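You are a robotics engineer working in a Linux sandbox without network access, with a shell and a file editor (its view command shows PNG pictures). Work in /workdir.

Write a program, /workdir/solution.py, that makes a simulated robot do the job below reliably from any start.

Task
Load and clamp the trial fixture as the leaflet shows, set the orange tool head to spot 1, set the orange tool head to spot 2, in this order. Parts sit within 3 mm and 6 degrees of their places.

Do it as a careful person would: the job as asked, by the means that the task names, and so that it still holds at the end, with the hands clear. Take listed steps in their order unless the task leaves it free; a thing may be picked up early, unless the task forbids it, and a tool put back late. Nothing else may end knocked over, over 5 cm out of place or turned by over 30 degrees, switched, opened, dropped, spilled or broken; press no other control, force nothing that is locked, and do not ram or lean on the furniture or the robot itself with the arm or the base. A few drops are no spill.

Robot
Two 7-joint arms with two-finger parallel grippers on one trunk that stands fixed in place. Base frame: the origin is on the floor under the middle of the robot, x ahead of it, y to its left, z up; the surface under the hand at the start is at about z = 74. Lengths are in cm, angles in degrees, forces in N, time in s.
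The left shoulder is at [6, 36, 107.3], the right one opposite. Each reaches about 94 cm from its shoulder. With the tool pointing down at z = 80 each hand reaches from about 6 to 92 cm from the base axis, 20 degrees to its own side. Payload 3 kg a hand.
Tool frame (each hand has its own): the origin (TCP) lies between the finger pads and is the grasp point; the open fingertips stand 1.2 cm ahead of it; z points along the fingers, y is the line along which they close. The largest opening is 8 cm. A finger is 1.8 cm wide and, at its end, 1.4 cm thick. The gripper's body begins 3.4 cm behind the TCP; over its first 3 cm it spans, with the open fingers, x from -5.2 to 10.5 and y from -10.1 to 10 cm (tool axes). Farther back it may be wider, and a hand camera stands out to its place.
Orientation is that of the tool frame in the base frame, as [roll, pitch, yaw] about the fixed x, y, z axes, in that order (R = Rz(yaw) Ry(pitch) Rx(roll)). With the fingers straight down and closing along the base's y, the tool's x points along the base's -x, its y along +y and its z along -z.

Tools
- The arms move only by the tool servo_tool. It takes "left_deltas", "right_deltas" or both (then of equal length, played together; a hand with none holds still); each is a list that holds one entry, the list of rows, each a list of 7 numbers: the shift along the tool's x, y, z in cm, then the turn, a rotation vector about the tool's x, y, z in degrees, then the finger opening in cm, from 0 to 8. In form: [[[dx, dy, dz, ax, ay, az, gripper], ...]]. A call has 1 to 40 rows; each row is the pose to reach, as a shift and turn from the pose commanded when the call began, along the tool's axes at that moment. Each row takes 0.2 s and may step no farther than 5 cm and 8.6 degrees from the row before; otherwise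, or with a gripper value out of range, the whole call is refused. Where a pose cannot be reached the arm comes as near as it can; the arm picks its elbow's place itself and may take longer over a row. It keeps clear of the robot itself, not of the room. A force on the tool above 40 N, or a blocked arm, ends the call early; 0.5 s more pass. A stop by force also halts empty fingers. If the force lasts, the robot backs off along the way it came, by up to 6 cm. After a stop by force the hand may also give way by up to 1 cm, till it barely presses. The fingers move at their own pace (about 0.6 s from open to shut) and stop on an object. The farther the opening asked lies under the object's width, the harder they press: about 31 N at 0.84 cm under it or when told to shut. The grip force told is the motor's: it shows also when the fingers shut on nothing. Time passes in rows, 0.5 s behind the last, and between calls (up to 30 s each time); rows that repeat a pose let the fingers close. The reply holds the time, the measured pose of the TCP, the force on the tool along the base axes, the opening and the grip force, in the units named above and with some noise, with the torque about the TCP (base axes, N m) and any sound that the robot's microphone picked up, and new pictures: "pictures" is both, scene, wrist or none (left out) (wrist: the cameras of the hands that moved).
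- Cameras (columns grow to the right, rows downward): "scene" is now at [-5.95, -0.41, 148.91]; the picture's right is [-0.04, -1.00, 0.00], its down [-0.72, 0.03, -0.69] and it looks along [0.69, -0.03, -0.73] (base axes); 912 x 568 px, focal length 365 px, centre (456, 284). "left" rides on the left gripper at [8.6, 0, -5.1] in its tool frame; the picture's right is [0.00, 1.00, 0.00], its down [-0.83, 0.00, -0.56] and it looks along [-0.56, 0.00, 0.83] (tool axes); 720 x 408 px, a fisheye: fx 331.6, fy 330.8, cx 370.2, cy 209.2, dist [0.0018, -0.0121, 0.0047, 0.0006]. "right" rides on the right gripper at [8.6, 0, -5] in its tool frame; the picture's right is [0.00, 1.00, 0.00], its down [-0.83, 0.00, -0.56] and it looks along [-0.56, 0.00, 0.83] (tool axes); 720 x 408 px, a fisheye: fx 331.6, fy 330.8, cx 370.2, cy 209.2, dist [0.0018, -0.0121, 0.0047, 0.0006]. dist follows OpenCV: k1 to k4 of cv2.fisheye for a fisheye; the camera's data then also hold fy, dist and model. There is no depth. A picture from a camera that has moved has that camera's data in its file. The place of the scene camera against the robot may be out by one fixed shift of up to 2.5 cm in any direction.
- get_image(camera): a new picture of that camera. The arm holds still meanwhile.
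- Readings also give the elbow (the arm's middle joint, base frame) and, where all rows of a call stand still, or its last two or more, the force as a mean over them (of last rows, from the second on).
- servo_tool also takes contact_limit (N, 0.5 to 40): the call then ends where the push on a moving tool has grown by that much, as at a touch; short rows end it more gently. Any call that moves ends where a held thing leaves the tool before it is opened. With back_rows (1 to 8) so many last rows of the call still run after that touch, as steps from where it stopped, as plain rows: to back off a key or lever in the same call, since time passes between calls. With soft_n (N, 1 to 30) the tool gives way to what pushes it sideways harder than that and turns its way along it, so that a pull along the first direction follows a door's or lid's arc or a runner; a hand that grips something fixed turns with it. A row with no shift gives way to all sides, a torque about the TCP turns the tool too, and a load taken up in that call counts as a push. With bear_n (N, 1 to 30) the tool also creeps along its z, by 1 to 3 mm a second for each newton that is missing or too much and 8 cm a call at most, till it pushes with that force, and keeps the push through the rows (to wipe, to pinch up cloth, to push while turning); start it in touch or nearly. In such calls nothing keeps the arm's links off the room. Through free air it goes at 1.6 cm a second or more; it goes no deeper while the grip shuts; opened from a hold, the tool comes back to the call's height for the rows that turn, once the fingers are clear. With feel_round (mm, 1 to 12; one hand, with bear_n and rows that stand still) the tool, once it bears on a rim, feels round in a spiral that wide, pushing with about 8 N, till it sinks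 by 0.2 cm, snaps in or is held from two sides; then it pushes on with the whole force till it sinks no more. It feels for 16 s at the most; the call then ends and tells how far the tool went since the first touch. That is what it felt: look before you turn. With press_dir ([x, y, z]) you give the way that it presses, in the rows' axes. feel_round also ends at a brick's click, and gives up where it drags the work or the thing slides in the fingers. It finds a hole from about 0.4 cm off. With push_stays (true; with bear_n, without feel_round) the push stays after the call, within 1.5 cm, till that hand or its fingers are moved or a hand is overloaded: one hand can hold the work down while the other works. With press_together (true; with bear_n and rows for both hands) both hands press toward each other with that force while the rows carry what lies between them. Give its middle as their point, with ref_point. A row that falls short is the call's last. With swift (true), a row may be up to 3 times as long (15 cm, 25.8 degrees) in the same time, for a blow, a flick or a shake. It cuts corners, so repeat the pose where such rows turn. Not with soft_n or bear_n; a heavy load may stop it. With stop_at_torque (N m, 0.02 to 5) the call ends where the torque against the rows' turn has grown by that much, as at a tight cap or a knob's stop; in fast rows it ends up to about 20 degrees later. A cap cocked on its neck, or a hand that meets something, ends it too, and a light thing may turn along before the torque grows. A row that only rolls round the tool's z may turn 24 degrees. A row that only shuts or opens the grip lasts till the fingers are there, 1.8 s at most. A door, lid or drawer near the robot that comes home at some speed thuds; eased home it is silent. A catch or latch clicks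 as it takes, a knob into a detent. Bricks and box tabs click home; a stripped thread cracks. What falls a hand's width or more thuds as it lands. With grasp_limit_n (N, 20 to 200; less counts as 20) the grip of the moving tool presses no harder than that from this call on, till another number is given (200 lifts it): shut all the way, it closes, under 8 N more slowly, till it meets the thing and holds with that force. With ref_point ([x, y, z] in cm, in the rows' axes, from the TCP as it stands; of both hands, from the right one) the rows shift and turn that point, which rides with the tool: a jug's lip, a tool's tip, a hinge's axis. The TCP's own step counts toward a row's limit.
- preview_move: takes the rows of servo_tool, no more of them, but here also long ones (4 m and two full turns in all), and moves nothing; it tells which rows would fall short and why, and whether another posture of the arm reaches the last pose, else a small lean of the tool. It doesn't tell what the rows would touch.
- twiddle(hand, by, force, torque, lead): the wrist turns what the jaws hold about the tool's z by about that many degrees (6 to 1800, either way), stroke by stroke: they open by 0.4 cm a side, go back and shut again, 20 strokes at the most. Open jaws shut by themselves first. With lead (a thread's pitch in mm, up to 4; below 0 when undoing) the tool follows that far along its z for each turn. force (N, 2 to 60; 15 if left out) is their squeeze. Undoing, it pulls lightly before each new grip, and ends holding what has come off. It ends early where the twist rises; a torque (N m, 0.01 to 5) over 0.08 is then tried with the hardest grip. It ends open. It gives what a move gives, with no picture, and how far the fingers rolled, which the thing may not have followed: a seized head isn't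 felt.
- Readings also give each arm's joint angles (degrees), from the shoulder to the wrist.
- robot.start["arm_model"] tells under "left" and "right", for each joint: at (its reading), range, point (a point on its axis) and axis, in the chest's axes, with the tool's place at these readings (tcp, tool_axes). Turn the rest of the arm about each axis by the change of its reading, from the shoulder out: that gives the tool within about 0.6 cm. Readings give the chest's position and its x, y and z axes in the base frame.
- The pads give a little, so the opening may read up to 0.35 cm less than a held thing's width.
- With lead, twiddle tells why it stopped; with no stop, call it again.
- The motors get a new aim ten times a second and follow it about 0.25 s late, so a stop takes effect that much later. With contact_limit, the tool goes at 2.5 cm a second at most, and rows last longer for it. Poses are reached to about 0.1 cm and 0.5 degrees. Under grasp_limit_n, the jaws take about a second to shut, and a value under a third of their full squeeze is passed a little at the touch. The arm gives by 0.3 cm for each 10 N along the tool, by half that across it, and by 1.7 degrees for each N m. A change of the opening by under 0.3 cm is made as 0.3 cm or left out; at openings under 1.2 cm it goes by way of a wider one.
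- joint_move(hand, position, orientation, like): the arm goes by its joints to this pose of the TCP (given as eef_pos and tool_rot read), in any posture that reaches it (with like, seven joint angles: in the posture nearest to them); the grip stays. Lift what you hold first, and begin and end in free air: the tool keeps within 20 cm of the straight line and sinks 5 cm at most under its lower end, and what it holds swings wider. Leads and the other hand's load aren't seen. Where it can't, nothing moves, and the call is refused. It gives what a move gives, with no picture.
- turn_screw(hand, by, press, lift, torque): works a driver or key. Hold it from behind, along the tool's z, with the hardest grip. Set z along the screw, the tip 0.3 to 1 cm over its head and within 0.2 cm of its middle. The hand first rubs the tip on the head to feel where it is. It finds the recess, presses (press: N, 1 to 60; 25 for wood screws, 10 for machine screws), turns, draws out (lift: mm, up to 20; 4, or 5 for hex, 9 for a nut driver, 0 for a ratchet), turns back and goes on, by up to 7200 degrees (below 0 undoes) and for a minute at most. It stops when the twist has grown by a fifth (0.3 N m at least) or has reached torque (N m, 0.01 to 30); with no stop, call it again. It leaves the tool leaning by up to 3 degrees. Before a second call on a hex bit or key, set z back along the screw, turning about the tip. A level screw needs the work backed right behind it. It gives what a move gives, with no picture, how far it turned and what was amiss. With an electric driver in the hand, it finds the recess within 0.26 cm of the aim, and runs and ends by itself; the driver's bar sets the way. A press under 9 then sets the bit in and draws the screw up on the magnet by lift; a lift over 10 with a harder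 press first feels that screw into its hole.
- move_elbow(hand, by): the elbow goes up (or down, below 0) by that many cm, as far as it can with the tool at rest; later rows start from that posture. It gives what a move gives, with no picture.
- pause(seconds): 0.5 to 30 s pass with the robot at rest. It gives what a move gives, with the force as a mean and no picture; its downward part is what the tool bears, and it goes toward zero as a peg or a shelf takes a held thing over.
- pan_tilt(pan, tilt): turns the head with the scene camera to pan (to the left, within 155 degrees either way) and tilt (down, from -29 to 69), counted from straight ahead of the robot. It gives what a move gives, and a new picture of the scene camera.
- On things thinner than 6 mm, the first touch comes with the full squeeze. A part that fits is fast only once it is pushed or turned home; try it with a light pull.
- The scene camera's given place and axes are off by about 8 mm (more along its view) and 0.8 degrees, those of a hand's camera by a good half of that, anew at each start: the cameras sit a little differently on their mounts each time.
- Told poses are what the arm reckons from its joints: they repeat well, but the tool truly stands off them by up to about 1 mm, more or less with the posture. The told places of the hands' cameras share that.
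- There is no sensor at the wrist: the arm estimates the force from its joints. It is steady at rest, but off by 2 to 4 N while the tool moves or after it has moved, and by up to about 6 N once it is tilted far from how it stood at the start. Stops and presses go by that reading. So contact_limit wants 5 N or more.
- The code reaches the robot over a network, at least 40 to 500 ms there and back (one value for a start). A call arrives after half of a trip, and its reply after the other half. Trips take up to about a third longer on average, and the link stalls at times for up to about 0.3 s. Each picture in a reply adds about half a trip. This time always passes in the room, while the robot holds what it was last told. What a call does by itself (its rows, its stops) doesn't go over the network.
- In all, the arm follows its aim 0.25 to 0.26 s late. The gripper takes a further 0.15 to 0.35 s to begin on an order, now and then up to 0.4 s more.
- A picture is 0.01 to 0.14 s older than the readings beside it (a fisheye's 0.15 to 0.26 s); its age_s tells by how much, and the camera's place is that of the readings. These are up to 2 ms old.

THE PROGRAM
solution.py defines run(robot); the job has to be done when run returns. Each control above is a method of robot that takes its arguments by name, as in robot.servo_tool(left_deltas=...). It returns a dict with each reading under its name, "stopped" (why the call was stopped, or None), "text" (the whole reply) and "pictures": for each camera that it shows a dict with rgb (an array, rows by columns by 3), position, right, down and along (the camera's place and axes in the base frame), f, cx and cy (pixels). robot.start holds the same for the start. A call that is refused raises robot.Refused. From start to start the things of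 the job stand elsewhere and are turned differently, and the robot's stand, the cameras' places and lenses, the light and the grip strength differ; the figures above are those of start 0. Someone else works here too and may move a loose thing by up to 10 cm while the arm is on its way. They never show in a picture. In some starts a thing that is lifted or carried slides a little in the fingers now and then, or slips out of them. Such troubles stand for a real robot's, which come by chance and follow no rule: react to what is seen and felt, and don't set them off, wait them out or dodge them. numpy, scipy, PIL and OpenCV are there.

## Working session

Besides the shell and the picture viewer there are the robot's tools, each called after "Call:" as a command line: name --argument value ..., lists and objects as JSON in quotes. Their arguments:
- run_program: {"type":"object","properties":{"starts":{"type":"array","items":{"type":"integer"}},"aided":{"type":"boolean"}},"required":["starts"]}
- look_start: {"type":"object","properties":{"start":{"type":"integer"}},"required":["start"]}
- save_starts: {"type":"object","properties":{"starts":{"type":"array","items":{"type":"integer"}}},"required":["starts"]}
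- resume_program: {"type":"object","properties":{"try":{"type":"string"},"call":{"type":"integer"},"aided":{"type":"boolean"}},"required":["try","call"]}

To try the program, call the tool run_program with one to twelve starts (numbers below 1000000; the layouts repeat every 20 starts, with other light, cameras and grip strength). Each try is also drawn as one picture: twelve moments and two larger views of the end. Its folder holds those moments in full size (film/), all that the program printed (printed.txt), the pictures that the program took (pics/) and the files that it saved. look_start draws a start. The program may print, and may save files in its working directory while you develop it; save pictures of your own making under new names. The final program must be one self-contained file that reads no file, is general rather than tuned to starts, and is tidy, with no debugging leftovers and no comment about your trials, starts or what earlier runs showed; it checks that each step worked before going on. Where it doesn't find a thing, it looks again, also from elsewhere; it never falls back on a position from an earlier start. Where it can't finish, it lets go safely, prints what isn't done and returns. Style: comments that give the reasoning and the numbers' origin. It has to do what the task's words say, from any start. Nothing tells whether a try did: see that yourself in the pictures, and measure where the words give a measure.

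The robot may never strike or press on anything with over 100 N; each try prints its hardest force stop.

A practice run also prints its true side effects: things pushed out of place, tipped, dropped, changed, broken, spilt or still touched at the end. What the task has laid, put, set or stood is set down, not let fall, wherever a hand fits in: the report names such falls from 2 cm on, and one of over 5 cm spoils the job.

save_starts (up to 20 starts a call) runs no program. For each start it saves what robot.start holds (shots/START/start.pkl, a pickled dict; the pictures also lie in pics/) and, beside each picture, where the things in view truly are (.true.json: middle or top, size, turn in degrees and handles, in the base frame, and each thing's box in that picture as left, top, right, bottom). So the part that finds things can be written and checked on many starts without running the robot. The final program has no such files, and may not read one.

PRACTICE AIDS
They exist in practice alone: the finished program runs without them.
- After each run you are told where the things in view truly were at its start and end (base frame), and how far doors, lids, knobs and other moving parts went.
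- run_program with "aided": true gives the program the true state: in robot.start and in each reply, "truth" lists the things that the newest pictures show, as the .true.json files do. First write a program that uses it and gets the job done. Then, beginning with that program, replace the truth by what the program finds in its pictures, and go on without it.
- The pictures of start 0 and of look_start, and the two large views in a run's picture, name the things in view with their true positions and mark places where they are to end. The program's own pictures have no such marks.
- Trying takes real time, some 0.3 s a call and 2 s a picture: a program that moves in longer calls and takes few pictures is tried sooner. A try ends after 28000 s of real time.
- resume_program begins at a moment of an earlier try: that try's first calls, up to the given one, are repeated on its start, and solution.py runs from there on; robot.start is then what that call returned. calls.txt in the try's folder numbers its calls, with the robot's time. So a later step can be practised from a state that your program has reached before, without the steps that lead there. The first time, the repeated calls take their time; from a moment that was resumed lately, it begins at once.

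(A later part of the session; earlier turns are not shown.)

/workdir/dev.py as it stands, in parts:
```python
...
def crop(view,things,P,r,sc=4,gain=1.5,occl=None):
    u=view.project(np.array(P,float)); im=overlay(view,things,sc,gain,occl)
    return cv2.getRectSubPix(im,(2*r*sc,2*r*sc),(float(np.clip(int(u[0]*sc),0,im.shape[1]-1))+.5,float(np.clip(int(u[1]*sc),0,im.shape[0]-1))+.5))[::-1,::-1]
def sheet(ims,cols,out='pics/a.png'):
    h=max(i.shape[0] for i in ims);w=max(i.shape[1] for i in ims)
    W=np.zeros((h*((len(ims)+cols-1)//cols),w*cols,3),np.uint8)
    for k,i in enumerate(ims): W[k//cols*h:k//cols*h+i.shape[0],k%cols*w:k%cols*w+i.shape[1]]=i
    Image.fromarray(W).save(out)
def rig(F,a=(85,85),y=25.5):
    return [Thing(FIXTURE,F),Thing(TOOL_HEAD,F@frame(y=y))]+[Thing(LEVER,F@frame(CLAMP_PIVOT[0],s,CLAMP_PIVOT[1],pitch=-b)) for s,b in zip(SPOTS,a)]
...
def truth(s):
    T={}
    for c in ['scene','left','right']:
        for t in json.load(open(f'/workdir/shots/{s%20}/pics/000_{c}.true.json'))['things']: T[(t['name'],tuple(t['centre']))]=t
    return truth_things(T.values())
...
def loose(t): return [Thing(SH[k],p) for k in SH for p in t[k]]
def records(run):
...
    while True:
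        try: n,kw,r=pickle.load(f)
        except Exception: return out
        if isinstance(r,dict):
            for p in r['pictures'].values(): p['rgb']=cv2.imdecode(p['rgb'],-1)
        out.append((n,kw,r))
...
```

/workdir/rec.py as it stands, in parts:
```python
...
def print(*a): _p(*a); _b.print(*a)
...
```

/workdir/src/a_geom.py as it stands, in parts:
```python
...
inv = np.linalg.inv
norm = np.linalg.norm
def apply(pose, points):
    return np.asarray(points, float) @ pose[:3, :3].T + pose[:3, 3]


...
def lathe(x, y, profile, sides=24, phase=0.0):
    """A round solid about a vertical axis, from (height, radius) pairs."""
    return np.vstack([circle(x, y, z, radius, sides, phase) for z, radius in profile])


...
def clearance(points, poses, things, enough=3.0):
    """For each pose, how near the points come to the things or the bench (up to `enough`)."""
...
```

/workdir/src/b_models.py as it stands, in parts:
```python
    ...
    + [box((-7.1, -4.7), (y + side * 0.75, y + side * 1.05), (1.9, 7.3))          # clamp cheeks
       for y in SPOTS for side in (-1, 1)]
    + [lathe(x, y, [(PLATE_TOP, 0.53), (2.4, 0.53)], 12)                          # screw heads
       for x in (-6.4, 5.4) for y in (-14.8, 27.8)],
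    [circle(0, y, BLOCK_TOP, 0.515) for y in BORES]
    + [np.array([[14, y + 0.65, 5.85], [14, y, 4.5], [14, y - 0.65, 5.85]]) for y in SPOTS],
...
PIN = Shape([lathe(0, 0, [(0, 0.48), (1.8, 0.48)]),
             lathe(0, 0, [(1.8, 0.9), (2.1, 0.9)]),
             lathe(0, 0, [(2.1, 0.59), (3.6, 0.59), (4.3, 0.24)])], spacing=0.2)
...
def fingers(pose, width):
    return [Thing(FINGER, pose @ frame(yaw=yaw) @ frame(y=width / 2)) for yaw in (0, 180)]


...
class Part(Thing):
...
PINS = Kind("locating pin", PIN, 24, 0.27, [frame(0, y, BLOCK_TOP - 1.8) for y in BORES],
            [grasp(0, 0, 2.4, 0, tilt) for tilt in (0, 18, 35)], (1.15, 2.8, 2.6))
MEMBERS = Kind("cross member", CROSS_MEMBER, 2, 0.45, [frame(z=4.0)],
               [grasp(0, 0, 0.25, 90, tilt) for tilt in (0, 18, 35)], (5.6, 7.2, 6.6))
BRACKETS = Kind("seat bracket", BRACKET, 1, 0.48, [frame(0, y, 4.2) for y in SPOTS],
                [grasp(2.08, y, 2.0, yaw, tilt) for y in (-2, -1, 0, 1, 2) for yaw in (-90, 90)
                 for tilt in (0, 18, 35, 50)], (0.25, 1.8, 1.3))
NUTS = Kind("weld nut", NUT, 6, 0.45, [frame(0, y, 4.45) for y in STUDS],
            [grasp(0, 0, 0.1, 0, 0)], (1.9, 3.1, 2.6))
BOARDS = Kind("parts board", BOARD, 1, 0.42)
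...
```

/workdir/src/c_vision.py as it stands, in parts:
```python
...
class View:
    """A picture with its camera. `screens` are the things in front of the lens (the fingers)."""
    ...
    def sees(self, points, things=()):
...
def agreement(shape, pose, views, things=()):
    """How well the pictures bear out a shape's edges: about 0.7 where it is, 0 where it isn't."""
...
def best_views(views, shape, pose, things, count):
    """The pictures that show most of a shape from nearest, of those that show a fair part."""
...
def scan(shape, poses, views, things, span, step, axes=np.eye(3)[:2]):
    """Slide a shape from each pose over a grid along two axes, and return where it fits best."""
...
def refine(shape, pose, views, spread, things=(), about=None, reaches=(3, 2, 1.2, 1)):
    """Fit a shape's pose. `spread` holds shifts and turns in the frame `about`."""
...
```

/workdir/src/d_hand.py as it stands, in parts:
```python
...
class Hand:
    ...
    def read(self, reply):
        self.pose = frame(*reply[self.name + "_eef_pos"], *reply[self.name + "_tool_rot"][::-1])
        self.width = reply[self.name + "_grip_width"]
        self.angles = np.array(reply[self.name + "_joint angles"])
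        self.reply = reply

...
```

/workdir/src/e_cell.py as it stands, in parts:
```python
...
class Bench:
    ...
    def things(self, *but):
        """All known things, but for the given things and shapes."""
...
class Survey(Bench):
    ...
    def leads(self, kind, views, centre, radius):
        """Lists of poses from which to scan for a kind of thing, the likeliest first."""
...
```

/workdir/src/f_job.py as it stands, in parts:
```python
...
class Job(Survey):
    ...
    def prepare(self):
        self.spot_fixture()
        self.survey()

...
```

```bash
cd /workdir && cat mk.sh rec.py dev.py t12.py; ls; ls runs
```

```text
#!/bin/sh
# mk.sh [final]
cd /workdir; cat src/[a-y]_*.py > solution.py; [ "$1" = final ] || cat rec.py >> solution.py; python -c "import solution" && wc -l solution.py


# ---- development recorder
import pickle as _pickle, traceback as _tb
np.set_printoptions(precision=2, suppress=True, linewidth=170)
_run = run
import builtins as _b
_log = None
def _p(*a): _b.print(*a, file=_log); _log.flush()
def print(*a): _p(*a); _b.print(*a)
def dbg(*a): _p('  .', *[round(float(x), 2) if isinstance(x, (float, np.floating)) else x for x in a])
class _Rec:
    def __init__(s, robot):
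        s._r = robot; s.start = robot.start; s.Refused = robot.Refused; s.n = 0
        s.f = open('rec.pkl', 'wb'); s._put('start', {}, robot.start)
    def _put(s, name, kw, r):
        if isinstance(r, dict):
            r = dict(r); r['pictures'] = {k: {**p, 'rgb': cv2.imencode('.png', np.asarray(p['rgb']))[1]} for k, p in (r.get('pictures') or {}).items()}
        _pickle.dump((name, kw, r), s.f); s.f.flush()
    def __getattr__(s, name):
        fn = getattr(s._r, name)
        def call(**kw):
            s.n += 1
            try: r = fn(**kw)
            except s.Refused as e:
                s._put(name, kw, str(e)); _p('   #', s.n, name, 'REFUSED', e); raise
            s._put(name, kw, r)
            h = 'left' if 'left_deltas' in kw else 'right' if 'right_deltas' in kw else kw.get('hand')
            if h and h + '_eef_pos' in r:
                _p('   #', s.n, r.get('time'), h[0], r[h + '_eef_pos'], r[h + '_tool_rot'], 'w', r[h + '_grip_width'], 'f', r[h + '_contact_force'], 'j', [round(a) for a in r[h + '_joint angles']],
                      *[f'{k}={v}' for k, v in kw.items() if k in ('pictures', 'contact_limit', 'feel_round', 'bear_n')], r.get('stopped') or '', r.get('heard') or '')
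            else: _p('   #', s.n, name, kw)
            return r
        return call
def run(robot):
    global _log
    _log = open('log.txt', 'w')
    _run(_Rec(robot))
import glob,json,pickle,sys,time,os
from PIL import Image
for _f in sorted(glob.glob('/workdir/src/[a-y]_*.py')): exec(compile(open(_f).read(),_f,'exec'))
np.set_printoptions(precision=2,suppress=True,linewidth=170)
def loadpic(f):
    c=json.load(open(f.replace('.png','.json'))); c={k:(np.array(v) if isinstance(v,list) else v) for k,v in c.items()}
    c['rgb']=np.array(Image.open(f).convert('RGB')); return c
def fingers_at(tool,w,m=0): return [Thing(FINGER,tool@frame(yaw=a)@frame(y=w/2-m)) for a in (0,180)]
def overlay(view,things,sc=2,gain=1.3,occl=None):
    im=cv2.resize(np.clip(view.image*gain,0,255).astype(np.uint8),None,fx=sc,fy=sc,interpolation=cv2.INTER_CUBIC)
    cols=[(0,255,0),(0,255,255),(255,255,0),(255,0,255),(80,160,255)]
    for i,t in enumerate(things):
        e=view.outline(t.shape,t.pose,[o for o in (things if occl is None else occl) if o is not t])
        for u in view.project(apply(t.pose,e[:,:3])):
            x,y=int(round((u[0]+.5)*sc-1)),int(round((u[1]+.5)*sc-1)); im[y:y+2,x:x+2]=cols[i%5]
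    return im
def crop(view,things,P,r,sc=4,gain=1.5,occl=None):
    u=view.project(np.array(P,float)); im=overlay(view,things,sc,gain,occl)
    return cv2.getRectSubPix(im,(2*r*sc,2*r*sc),(float(np.clip(int(u[0]*sc),0,im.shape[1]-1))+.5,float(np.clip(int(u[1]*sc),0,im.shape[0]-1))+.5))[::-1,::-1]
def sheet(ims,cols,out='pics/a.png'):
    h=max(i.shape[0] for i in ims);w=max(i.shape[1] for i in ims)
    W=np.zeros((h*((len(ims)+cols-1)//cols),w*cols,3),np.uint8)
    for k,i in enumerate(ims): W[k//cols*h:k//cols*h+i.shape[0],k%cols*w:k%cols*w+i.shape[1]]=i
    Image.fromarray(W).save(out)
def rig(F,a=(85,85),y=25.5):
    return [Thing(FIXTURE,F),Thing(TOOL_HEAD,F@frame(y=y))]+[Thing(LEVER,F@frame(CLAMP_PIVOT[0],s,CLAMP_PIVOT[1],pitch=-b)) for s,b in zip(SPOTS,a)]
def truth_things(T):
    """true poses in my models' frames"""
    out={'pin':[],'bracket':[],'nut':[],'cross':[],'board':[]}
    for t in T:
        n=t['name'];c=t['centre']
        if 'left toggle' in n: out['F']=frame(t['pivot'][0]+5.9,t['pivot'][1]-6.5,74)
        elif 'foot_top_z' not in t: continue
        elif 'pin' in n: out['pin'].append(frame(c[0],c[1],t['foot_top_z'][0]))
        elif 'bracket' in n: out['bracket'].append(frame(c[0],c[1],t['foot_top_z'][0],yaw=t['yaw']+90)@frame(-.05))
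        elif 'nut' in n: out['nut'].append(frame(c[0],c[1],t['foot_top_z'][0],yaw=t['yaw']+90))
        elif 'cross' in n: out['cross'].append(frame(c[0],c[1],t['foot_top_z'][0],yaw=t['yaw']+90))
        elif 'board' in n: out['board'].append(frame(c[0],c[1],74,yaw=t['yaw']+90))
        elif 'leaflet' in n: out['leaflet']=t
    return out
def truth(s):
    T={}
    for c in ['scene','left','right']:
        for t in json.load(open(f'/workdir/shots/{s%20}/pics/000_{c}.true.json'))['things']: T[(t['name'],tuple(t['centre']))]=t
    return truth_things(T.values())
SH={'pin':PIN,'bracket':BRACKET,'nut':NUT,'cross':CROSS_MEMBER,'board':BOARD}
def loose(t): return [Thing(SH[k],p) for k in SH for p in t[k]]
def records(run):
    f=open(f'/workdir/runs/{run}/rec.pkl','rb'); out=[]
    while True:
        try: n,kw,r=pickle.load(f)
        except Exception: return out
        if isinstance(r,dict):
            for p in r['pictures'].values(): p['rgb']=cv2.imdecode(p['rgb'],-1)
        out.append((n,kw,r))
def start_of(run): return int(run.split('start')[1])
class Replay:
    class Refused(Exception): pass
    def __init__(s,run): s.rec=records(run); s.start=s.rec[0][2]; s.n=0
    def __getattr__(s,name):
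        def call(**kw):
            s.n+=1; n,k,r=s.rec[s.n]; assert n==name and set(k)==set(kw),(s.n,n,name,set(k),set(kw))
            if isinstance(r,str): raise s.Refused(r)
            return r
        return call

def dbg(*a): print('  .', *[round(float(x), 2) if isinstance(x, (float, np.floating)) else x for x in a])
def toolpose(r,h): return frame(*r[h+'_eef_pos'],*r[h+'_tool_rot'][::-1])
RUNS7=[f'007_start{s}' for s in (2,4,6,8,11,14)]
def views7(run,h):
    R=records(run); C=pickle.load(open('/workdir/poses7.pkl','rb'))[run,h]
    rs=[r for n,kw,r in R if kw.get('pictures') and h+'_deltas' in kw]
    T=[toolpose(r,h) for r in rs]; eye=twist(np.mean([untwist(inv(t)@c) for t,c in zip(T,C)][:5],0))
    V=[]
    for r,t in zip(rs,T):
        v=View(r['pictures'][h]); v.screens=fingers(t,8); v.pose=t@eye; v.tool=t; V.append(v)
    return V,eye
EYE0=twist([8.6,0,-5.1,0,0,0]); EYE0[:3,:3]=twist([0,0,0,-26.83,-26.83,87.03])[:3,:3]
def view6(n,h='right',w=None):
    v=View(loadpic(f'/workdir/runs/006_start0/pics/{n:03d}_{h}.png')); told=v.pose.copy(); v.told=told
    v.tool=told@inv(EYE0); v.screens=fingers(v.tool,w) if w else []
    if os.path.exists(f'/workdir/m6{h}.npy'): v.pose=told@np.load(f'/workdir/m6{h}.npy')
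    return v
def resid(sh,p,V,things):
    tot=n=0
    for v in V:
        e=v.outline(sh,p,things)
        if len(e):
            px,nn,w=v.trace(e,p); f,c=v.nearest_edges(px,nn,1.2); r=((f-px)*nn).sum(1); tot+=(w*c*np.log1p((r/.5)**2)).sum(); n+=(w*c).sum()
    return tot/n
def tune(build,x,cases,spread,d=.04,rounds=2):
    x=np.array(x,float)
    def cost(x):
        sh=build(*x); return np.mean([resid(sh,refine(sh,p,V,spread,th,reaches=(1.5,1)),V,th) for p,V,th in cases])
    c0=cost(x)
    for _ in range(rounds):
        for k in range(len(x)):
            e=np.eye(len(x))[k]*d; a,b=cost(x-e),cost(x+e); cur=a+b-2*c0
            s=np.clip((a-b)/2/cur,-2,2) if cur>0 else 2*np.sign(a-b); c=cost(x+s*e)
            if c<c0: x=x+s*e;c0=c
        print(x.round(3).tolist(),round(c0,3),flush=True)
    return x
from dev import *
def report(job,t):
    for p in job.loose:
        k=[k for k in SH if SH[k] is p.shape]
        if k: e=min((untwist(inv(g)@p.pose) for g in t[k[0]]),key=lambda e:norm(e[:3])); m=360/len(p.kind.turns); print(k[0],round(norm(e[:2]),2),round(e[2],2),round((e[5]+m/2)%m-m/2,1),end=' | ')
        else: print('leaflet',untwist(inv(t['F'])@p.pose)[[0,1,5]],end=' | ')
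    print()
if len(sys.argv)<2: dbg=lambda *a:None if a[0]=='match' else print(*a)
for run in RUNS7:
    R=records(run)
    class Rb: start=R[0][2]
    job=Job(Rb); Q={h:[r for n,kw,r in R if kw.get('pictures') and h+'_deltas' in kw] for h in('left','right')}
    for q in Q.values(): del q[2]
    def look(hand,*a):
        hand.read(Q[hand.name].pop(0)); return View(hand.reply["pictures"][hand.name], hand.pose @ hand.eye, fingers(hand.pose, hand.width))
    job.look=look; t0=time.time(); job.prepare(); print(run,round(time.time()-t0,1),len(job.loose)); report(job,truth(start_of(run)))
ba.py
cam.py
dev.py
found7.pkl
lay.py
lib0.py
m1.py
m2.py
m6left.npy
m6right.npy
mk.sh
mont.py
o1
o2
o3
par13.pkl
pics
poses13.pkl
poses7.pkl
rec.py
runs
shots
solution.py
src
start0
t1.py
t10.py
t11.py
t12.py
t2.py
t3.py
t4.py
t5.py
t6.py
t7.py
t8.py
t9.py
tab.py
tab2.py
002_start1
003_start15
004_start35
005_start13
006_start0
007_start11
007_start14
007_start2
007_start4
007_start6
007_start8
```

View /workdir/pics/lay.png

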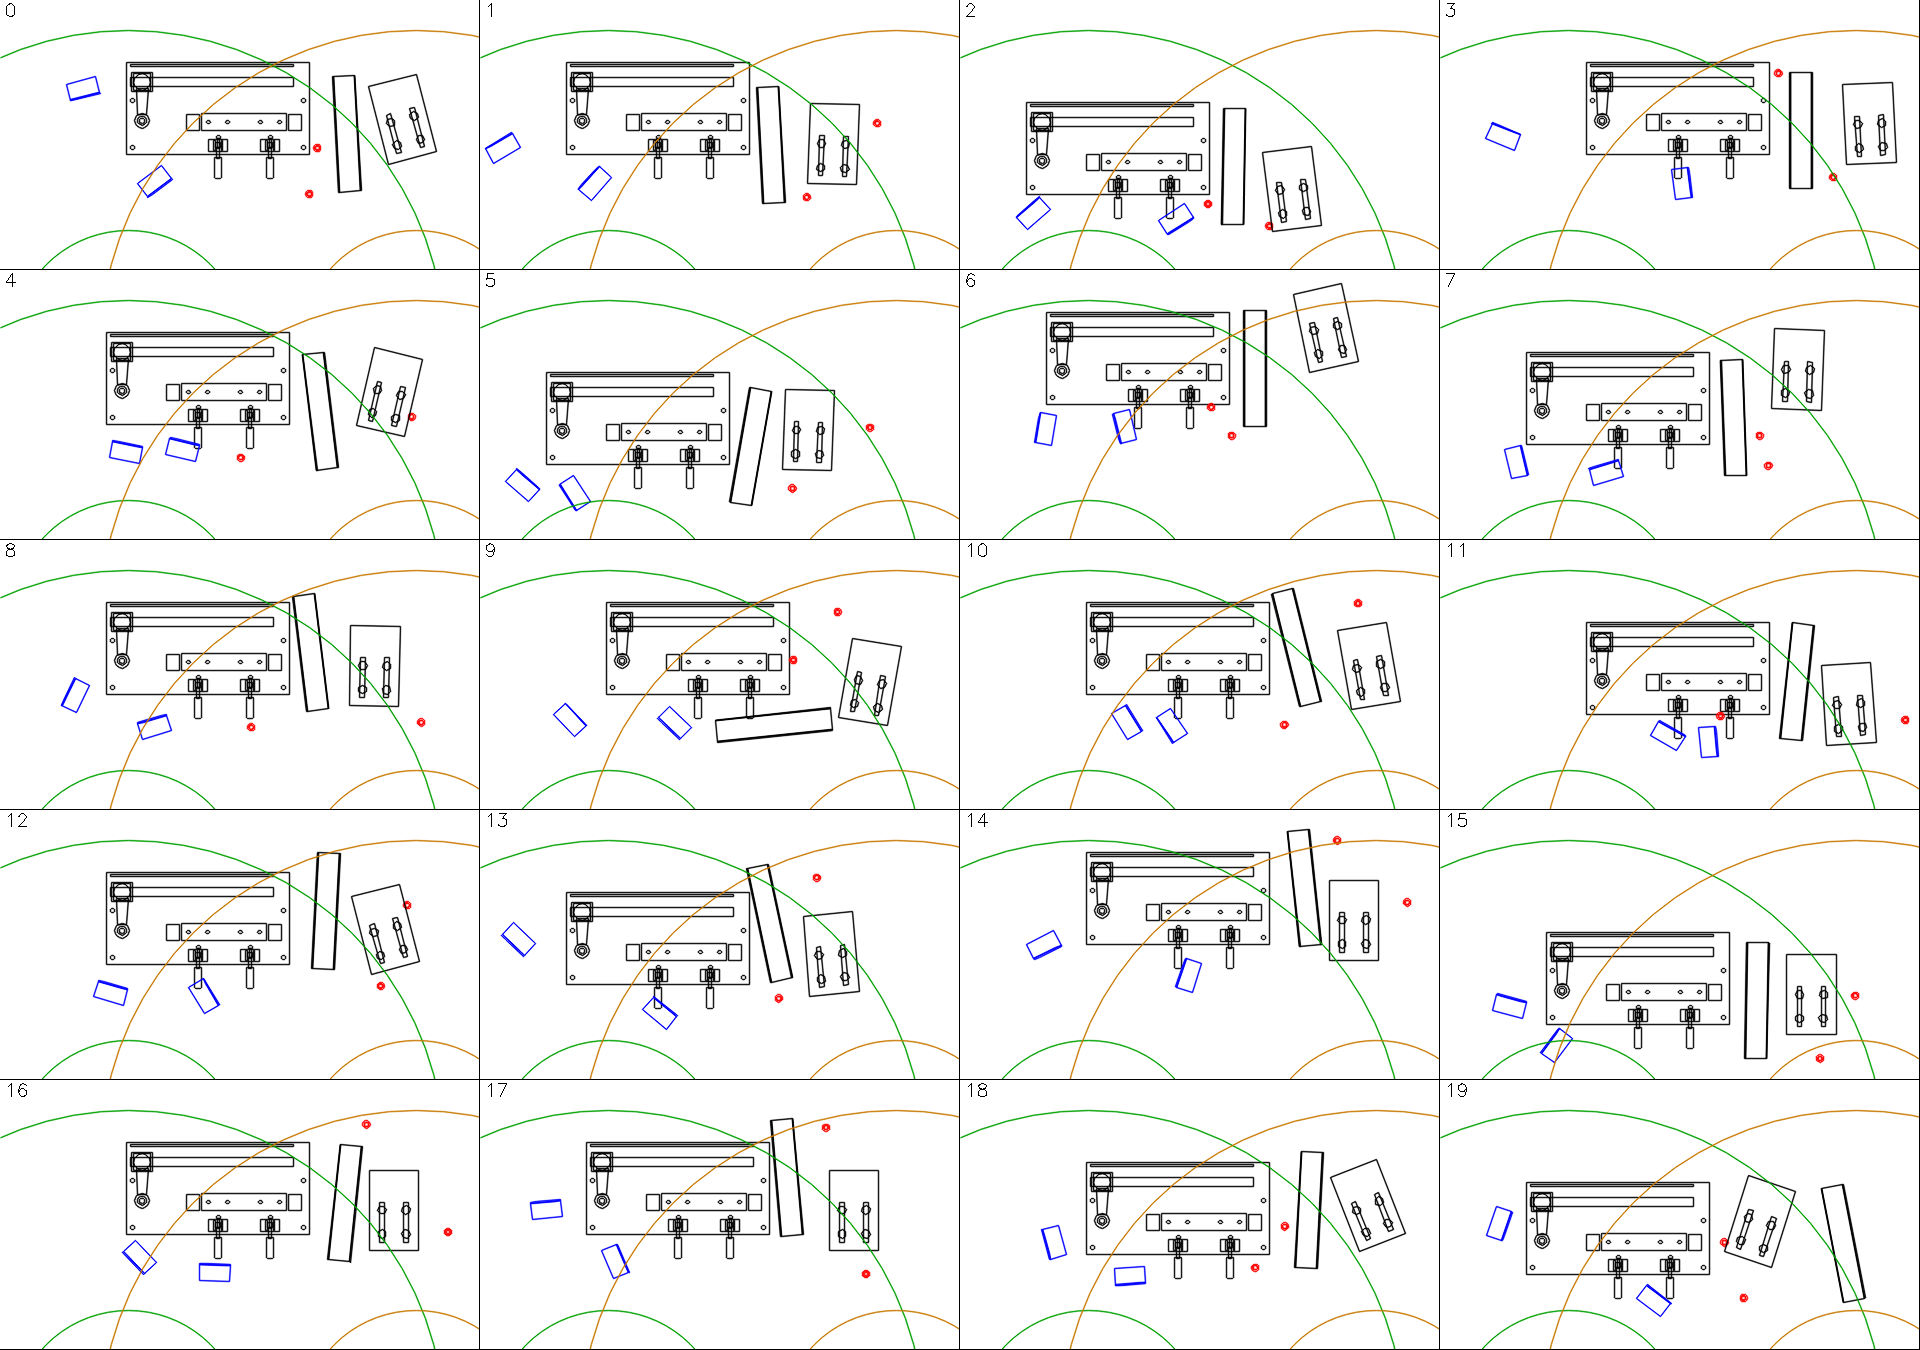

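```bash
cd /workdir && time python t12.py | grep -v match; ls runs/006_start0 runs/007_start2
```

```text
  . calib left [52.02 22.08 74.03 -0.   -0.    0.23] [  9.22   0.42  -5.03 -26.66 -26.59  87.87] [-0.02 -0.03  0.  ] 0.73
  . calib right [52.06 22.   74.04 -0.   -0.    0.03] [  8.94   0.32  -5.32 -26.98 -26.44  86.75] [ 0.05 -0.02 -0.01] 0.69
007_start2 11.0 11
leaflet [ 27.94   9.57 -15.25] | board 0.07 -0.0 -0.5 | cross 0.04 -0.07 -0.2 | bracket 0.05 -0.03 0.5 | bracket 0.01 -0.02 0.1 | nut 0.07 -0.04 -1.1 | nut 0.05 -0.06 -0.3 | nut 0.14 -0.04 -0.6 | nut 0.03 -0.03 0.3 | pin 0.04 0.01 -0.0 | pin 0.05 0.01 -0.0 | 
  . calib left [61.96 12.   74.01  0.   -0.   -0.27] [  8.57   0.09  -5.28 -26.71 -26.5   87.06] [ 0.03 -0.02 -0.01] 0.72
  . calib right [61.95 11.97 73.9  -0.   -0.   -0.06] [  8.1   -0.37  -4.19 -27.04 -26.34  86.73] [-0.06 -0.02  0.12] 0.74
007_start4 9.1 11
leaflet [ 21.09  -4.61 -16.57] | board 0.09 -0.08 -0.2 | cross 0.12 -0.1 0.2 | bracket 0.01 -0.01 0.6 | bracket 0.06 -0.05 -0.4 | nut 0.07 -0.13 0.0 | nut 0.12 -0.13 0.0 | nut 0.05 -0.13 1.2 | nut 0.09 -0.13 -0.2 | pin 9.35 1.5 -0.0 | pin 0.02 -0.01 -0.0 | 
  . calib left [66.98 16.9  73.95 -0.    0.   -0.44] [  8.42   0.18  -4.74 -27.48 -26.93  87.03] [-0.01 -0.01  0.1 ] 0.67
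  . calib right [66.98 17.   74.02 -0.    0.    0.04] [  9.01  -0.06  -5.53 -26.72 -26.25  87.08] [ 0.05 -0.05  0.02] 0.69
007_start6 8.3 11
leaflet [26.94  9.17 -2.02] | board 0.01 0.01 -0.4 | cross 0.02 -0.05 0.2 | bracket 0.06 -0.04 -0.4 | bracket 0.01 -0.07 -0.9 | nut 0.08 0.0 0.5 | nut 0.03 -0.01 -1.1 | nut 0.08 0.0 0.7 | nut 0.05 0.0 1.0 | pin 7.26 1.62 0.0 | pin 0.04 -0.01 -0.0 | 
  . calib left [62.03 12.   74.09 -0.   -0.   -0.42] [  7.91   0.02  -4.42 -27.08 -26.63  87.44] [ 0.04 -0.02  0.02] 0.68
  . calib right [61.98 12.01 73.99  0.   -0.   -0.1 ] [  8.65   0.01  -5.55 -27.18 -26.79  86.91] [ 0.04 -0.02  0.02] 0.7
007_start8 14.8 11
leaflet [ 22.84 -19.01   4.73] | board 0.05 -0.01 0.0 | cross 0.12 -0.05 0.0 | bracket 0.04 0.0 0.3 | bracket 0.07 -0.04 -0.3 | nut 0.02 -0.04 1.1 | nut 0.03 -0.04 0.8 | nut 0.02 -0.04 -0.3 | nut 0.02 -0.05 1.0 | pin 0.09 -0.02 0.0 | pin 0.08 -0.01 0.0 | 
  . calib left [57.04  1.98 74.13  0.    0.   -0.36] [  8.67   0.09  -5.55 -27.57 -26.52  87.38] [ 0.04 -0.01 -0.1 ] 0.7
  . calib right [57.03  1.95 73.93 -0.    0.   -0.3 ] [  8.42   0.04  -4.57 -27.32 -26.53  86.98] [-0.01 -0.04  0.12] 0.71
007_start11 19.2 11
leaflet [27.04 -1.84 16.56] | board 0.12 -0.02 -0.6 | cross 0.15 -0.04 -0.7 | bracket 0.04 -0.02 -0.1 | bracket 0.11 -0.05 -0.3 | nut 0.11 -0.05 0.8 | nut 0.06 -0.06 -0.2 | nut 0.12 -0.06 -0.2 | nut 0.11 -0.06 1.3 | pin 0.19 -0.0 0.0 | pin 30.98 0.0 0.0 | 
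  . calib left [66.99  6.95 74.05  0.    0.    0.03] [  9.14   0.23  -5.7  -27.01 -26.89  86.9 ] [ 0.03 -0.01  0.01] 0.71
  . calib right [66.98  7.1  73.98  0.    0.   -0.01] [  9.52  -0.31  -5.6  -26.83 -27.32  86.89] [ 0.03 -0.05  0.05] 0.68
007_start14 8.8 11
leaflet [26.91  3.63 -5.07] | board 0.13 -0.02 0.0 | cross 0.19 -0.07 0.1 | bracket 0.04 -0.01 -0.1 | bracket 0.07 -0.03 -0.5 | nut 0.12 -0.05 -0.6 | nut 0.11 -0.05 -1.2 | nut 0.11 -0.06 -0.0 | nut 0.13 -0.07 0.3 | pin 37.8 1.58 -0.0 | pin 45.68 1.58 0.0 | 
runs/006_start0:
calls.txt
film
film.png
pics
printed.txt
solution.py

runs/007_start2:
calls.txt
film
film.png
pics
printed.txt
rec.pkl
solution.py
real	1m12.978s
user	1m27.563s
sys	0m0.819s
```

```bash
cd /workdir && cat > t13.py <<'E'
from dev import *
dbg=lambda *a:None
import dev; dev.dbg=dbg
def job7(run,stock=True):
    R=records(run)
    class Rb: start=R[0][2]
    job=Job(Rb); Q={h:[r for n,kw,r in R if kw.get('pictures') and h+'_deltas' in kw] for h in('left','right')}
    for q in Q.values(): del q[2]
    def look(hand,*a):
        hand.read(Q[hand.name].pop(0)); return View(hand.reply["pictures"][hand.name], hand.pose @ hand.eye, fingers(hand.pose, hand.width))
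    job.look=look
    if not stock: job.take_stock=lambda *a:None
    job.prepare(); 
    if not stock: del job.take_stock
    return job
if __name__=='__main__':
    job=job7('007_start11',False); t=truth(11)
    th=rig(job.origin)+loose(t)
    ims=[crop(v,th,apply(job.origin,[-7,-5,2]),75,3) for v in job.overview if v.sees(apply(job.origin,[[-7,-5,2]]))[0]]
    sheet(ims[:12],4)
E
python t13.py
```

```text
(no output)
```

View /workdir/pics/a.png

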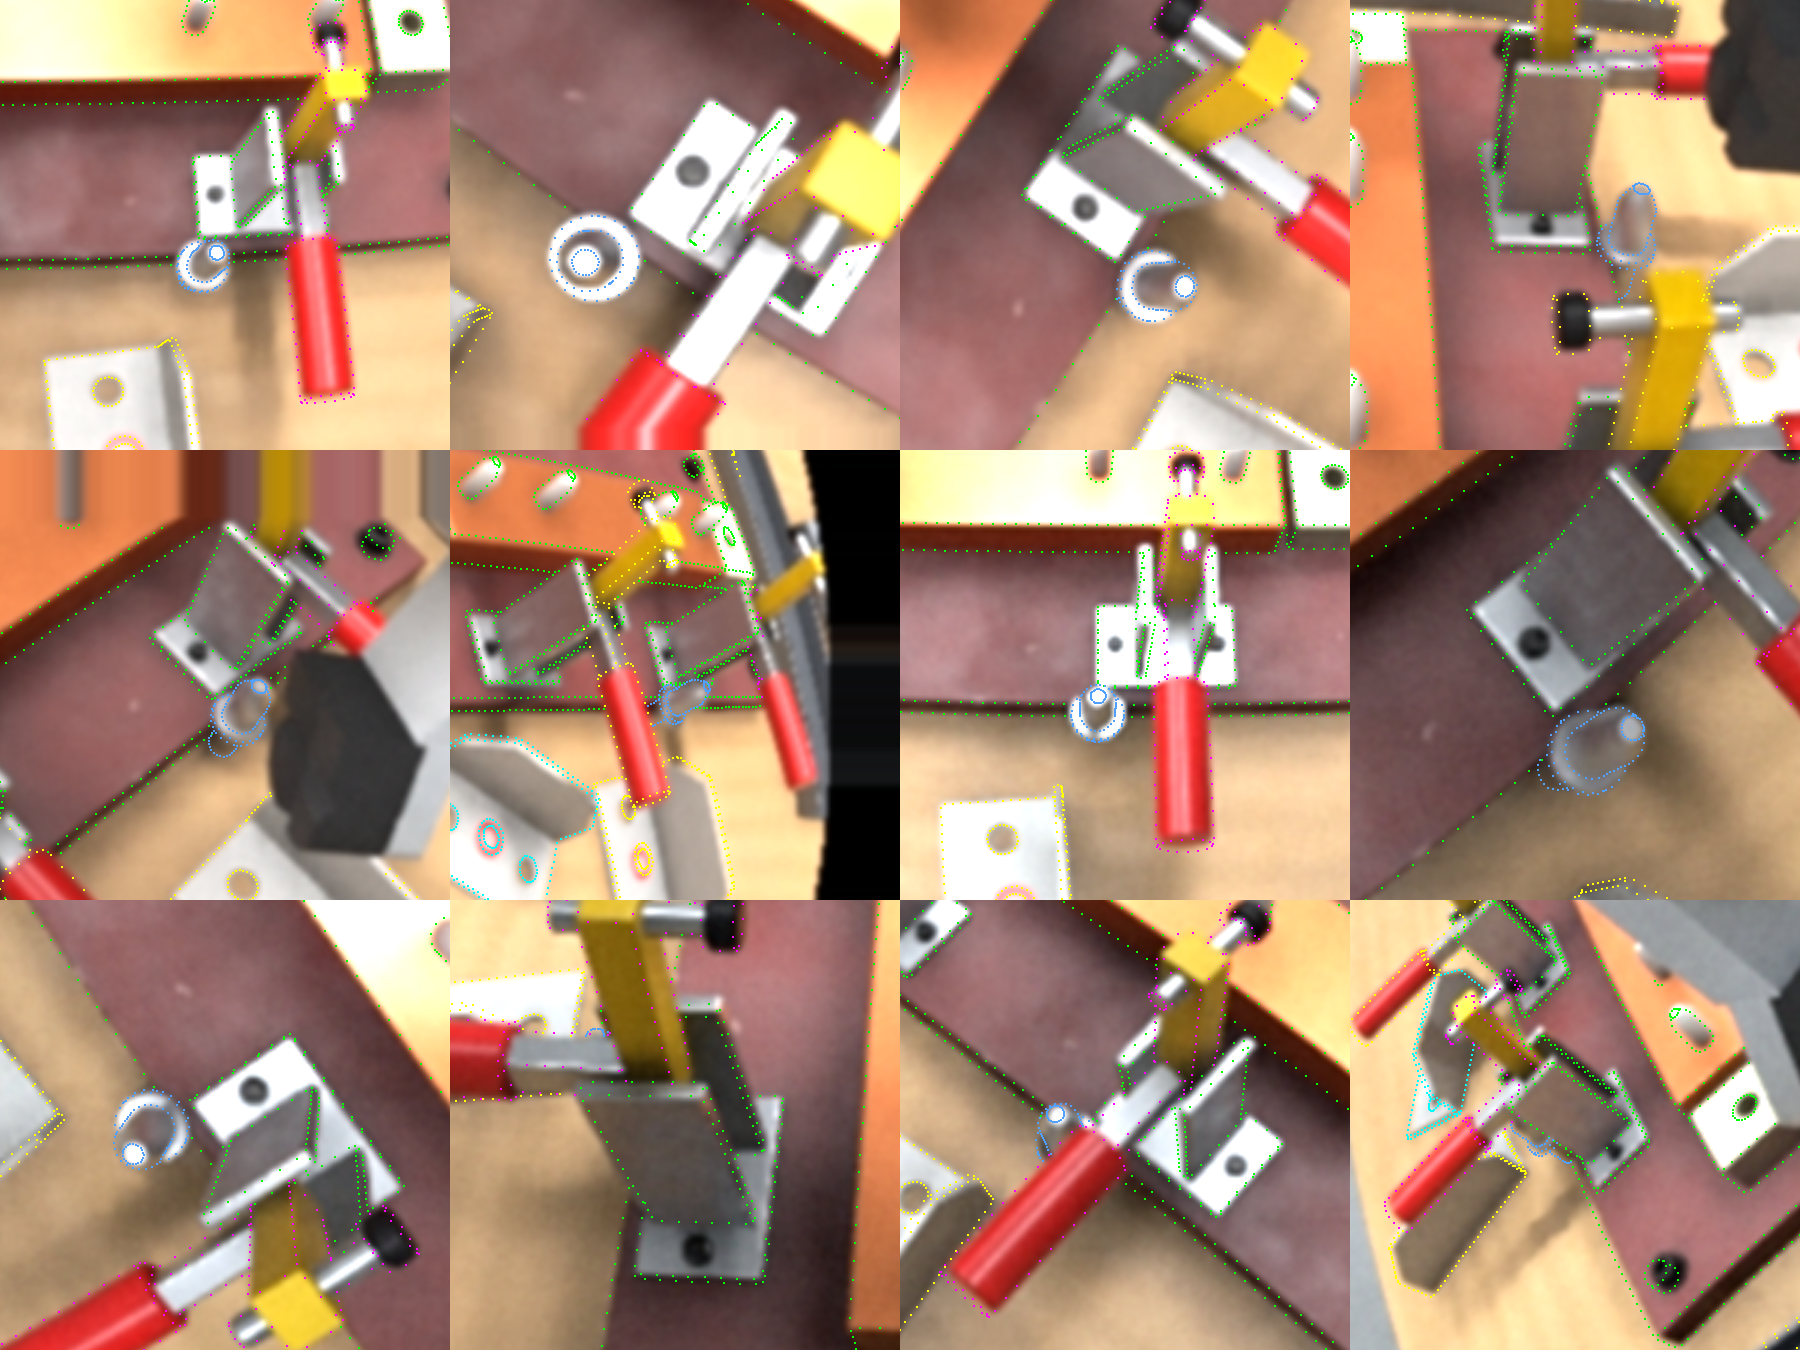

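```bash
cd /workdir && python - <<'E'
import re
p='src/b_models.py'; s=open(p).read()
s=s.replace("""       for y in SPOTS for side in (-1, 1)]
    + [lathe(x, y,""","""       for y in SPOTS for side in (-1, 1)]
    + [lathe(-5.9, y + side * 1.7, [(1.9, 0.33), (2.2, 0.33)], 12)                # clamp bolts
       for y in SPOTS for side in (-1, 1)]
    + [lathe(x, y,""")
open(p,'w').write(s)
E
cat > t14.py <<'E'
from t13 import *
for run in RUNS7:
    job=job7(run,False); t=truth(start_of(run))
    K={'bracket':BRACKETS,'nut':NUTS,'cross':MEMBERS,'board':BOARDS}
    job.loose=[Part(K[k],p) for k in K for p in t[k]]
    t0=time.time(); out=[]; things=job.things(); V=job.overview; n=0
    for starts in job.leads(PINS,V,apply(job.origin,[0,-12,0]),72):
        shown=best_views(V,PIN,starts[0],things,3); n+=1
        if not shown: continue
        p=scan(PIN,starts,shown,things,3.3,.275); a0=agreement(PIN,p,shown,things)
        if a0<.1: continue
        shown=best_views(V,PIN,p,things,4)
        if not shown: continue
        p=scan(PIN,[p],shown,things,1,.1); p=refine(PIN,p,shown,[1,1,.02,.01,.01,.001],things)
        out.append((agreement(PIN,p,shown,things),a0,len(shown),clearance(np.vstack([PINS.skin,PINS.skin*[0,0,1]]),[p],things)[0],min(norm(p[:3,3]-g[:3,3]) for g in t['pin']),*apply(inv(job.origin),p[:3,3])))
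    print(run,n,len(out),round(time.time()-t0,1)); out=[o for o in out if abs(o[3])<.3]; print(np.array(sorted(out)[::-1][:7]))
E
python t14.py
```

```text
007_start2 650 156 17.8
[[  0.62   0.53   4.    -0.01   0.03 -10.54 -15.99  -0.05]
 [  0.51   0.51   4.     0.01   0.06 -16.01 -31.29  -0.03]
 [  0.35   0.24   1.     0.    48.33 -14.41 -79.59  -0.04]
 [  0.35   0.32   1.     0.    48.34 -14.42 -79.6   -0.04]
 [  0.33   0.31   1.     0.    52.06   2.7  -79.85  -0.04]
 [  0.33   0.32   1.     0.    52.06   2.71 -79.85  -0.04]
 [  0.21   0.17   4.    -0.     1.71 -15.98 -31.5    1.65]]
007_start4 650 161 14.6
[[  0.63   0.48   4.    -0.01   0.04 -16.38  -4.17   0.09]
 [  0.37   0.26   4.    -0.03   0.1   -6.21 -46.86   0.07]
 [  0.33   0.32   1.     0.    32.73 -14.08 -78.61   0.1 ]
 [  0.25   0.24   1.    -0.    47.15 -37.35  38.03   0.1 ]
 [  0.24   0.24   1.     0.    72.31  56.44 -10.6    0.1 ]
 [  0.24   0.23   1.     0.    89.09  66.74  27.96   0.1 ]
 [  0.21   0.23   2.    -0.    66.    49.57  -7.47   0.1 ]]
007_start6 646 139 12.5
[[  0.65   0.58   4.    -0.01   0.05 -15.89 -16.84  -0.03]
 [  0.51   0.22   4.     0.02   0.03  -8.81 -11.79   0.  ]
 [  0.35   0.25   1.     0.    63.21 -14.46 -80.09  -0.02]
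 [  0.35   0.33   1.     0.    63.21 -14.46 -80.08  -0.02]
 [  0.29   0.28   2.     0.    66.03   2.7  -80.25  -0.02]
 [  0.29   0.34   2.     0.    66.02   2.7  -80.24  -0.02]
 [  0.29   0.28   2.     0.    66.02   2.7  -80.24  -0.02]]
007_start8 648 148 14.0
[[  0.51   0.41   4.     0.     0.08 -16.35  -6.84   0.01]
 [  0.45   0.37   3.    -0.01   0.08 -15.03 -49.27  -0.  ]
 [  0.45   0.4    3.    -0.01   0.08 -15.03 -49.27  -0.  ]
 [  0.37   0.17   1.     0.    30.64 -14.11 -79.96   0.01]
 [  0.37   0.36   1.     0.    30.63 -14.11 -79.95   0.01]
 [  0.31   0.31   1.    -0.    35.54   3.07 -79.94   0.01]
 [  0.25   0.15   4.    -0.    23.85 -15.59  17.     0.01]]
007_start11 647 145 13.4
[[  0.75   0.26   4.     0.01   0.02  -8.51  -4.09   0.08]
 [  0.45   0.35   4.    -0.01   0.2   -9.47 -50.32   0.06]
 [  0.45   0.1    4.    -0.01   0.2   -9.47 -50.32   0.06]
 [  0.33   0.31   1.     0.    28.97 -13.98 -78.89   0.07]
 [  0.33   0.21   1.     0.    28.97 -13.98 -78.89   0.07]
 [  0.31   0.16   1.    -0.    31.     2.72 -78.88   0.07]
 [  0.31   0.31   1.    -0.    30.99   2.72 -78.88   0.07]]
007_start14 646 144 12.7
[[  0.51   0.47   4.    -0.01   0.18  17.97 -33.23   0.01]
 [  0.51   0.5    4.    -0.01   0.18  17.97 -33.23   0.01]
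 [  0.45   0.25   4.    -0.02   0.14   2.42 -50.76   0.01]
 [  0.45   0.41   4.    -0.02   0.14   2.42 -50.76   0.01]
 [  0.45   0.15   4.    -0.02   0.14   2.42 -50.76   0.01]
 [  0.33   0.29   1.     0.    34.33 -14.81 -80.59   0.02]
 [  0.33   0.32   1.     0.    34.34 -14.81 -80.6    0.02]]
```

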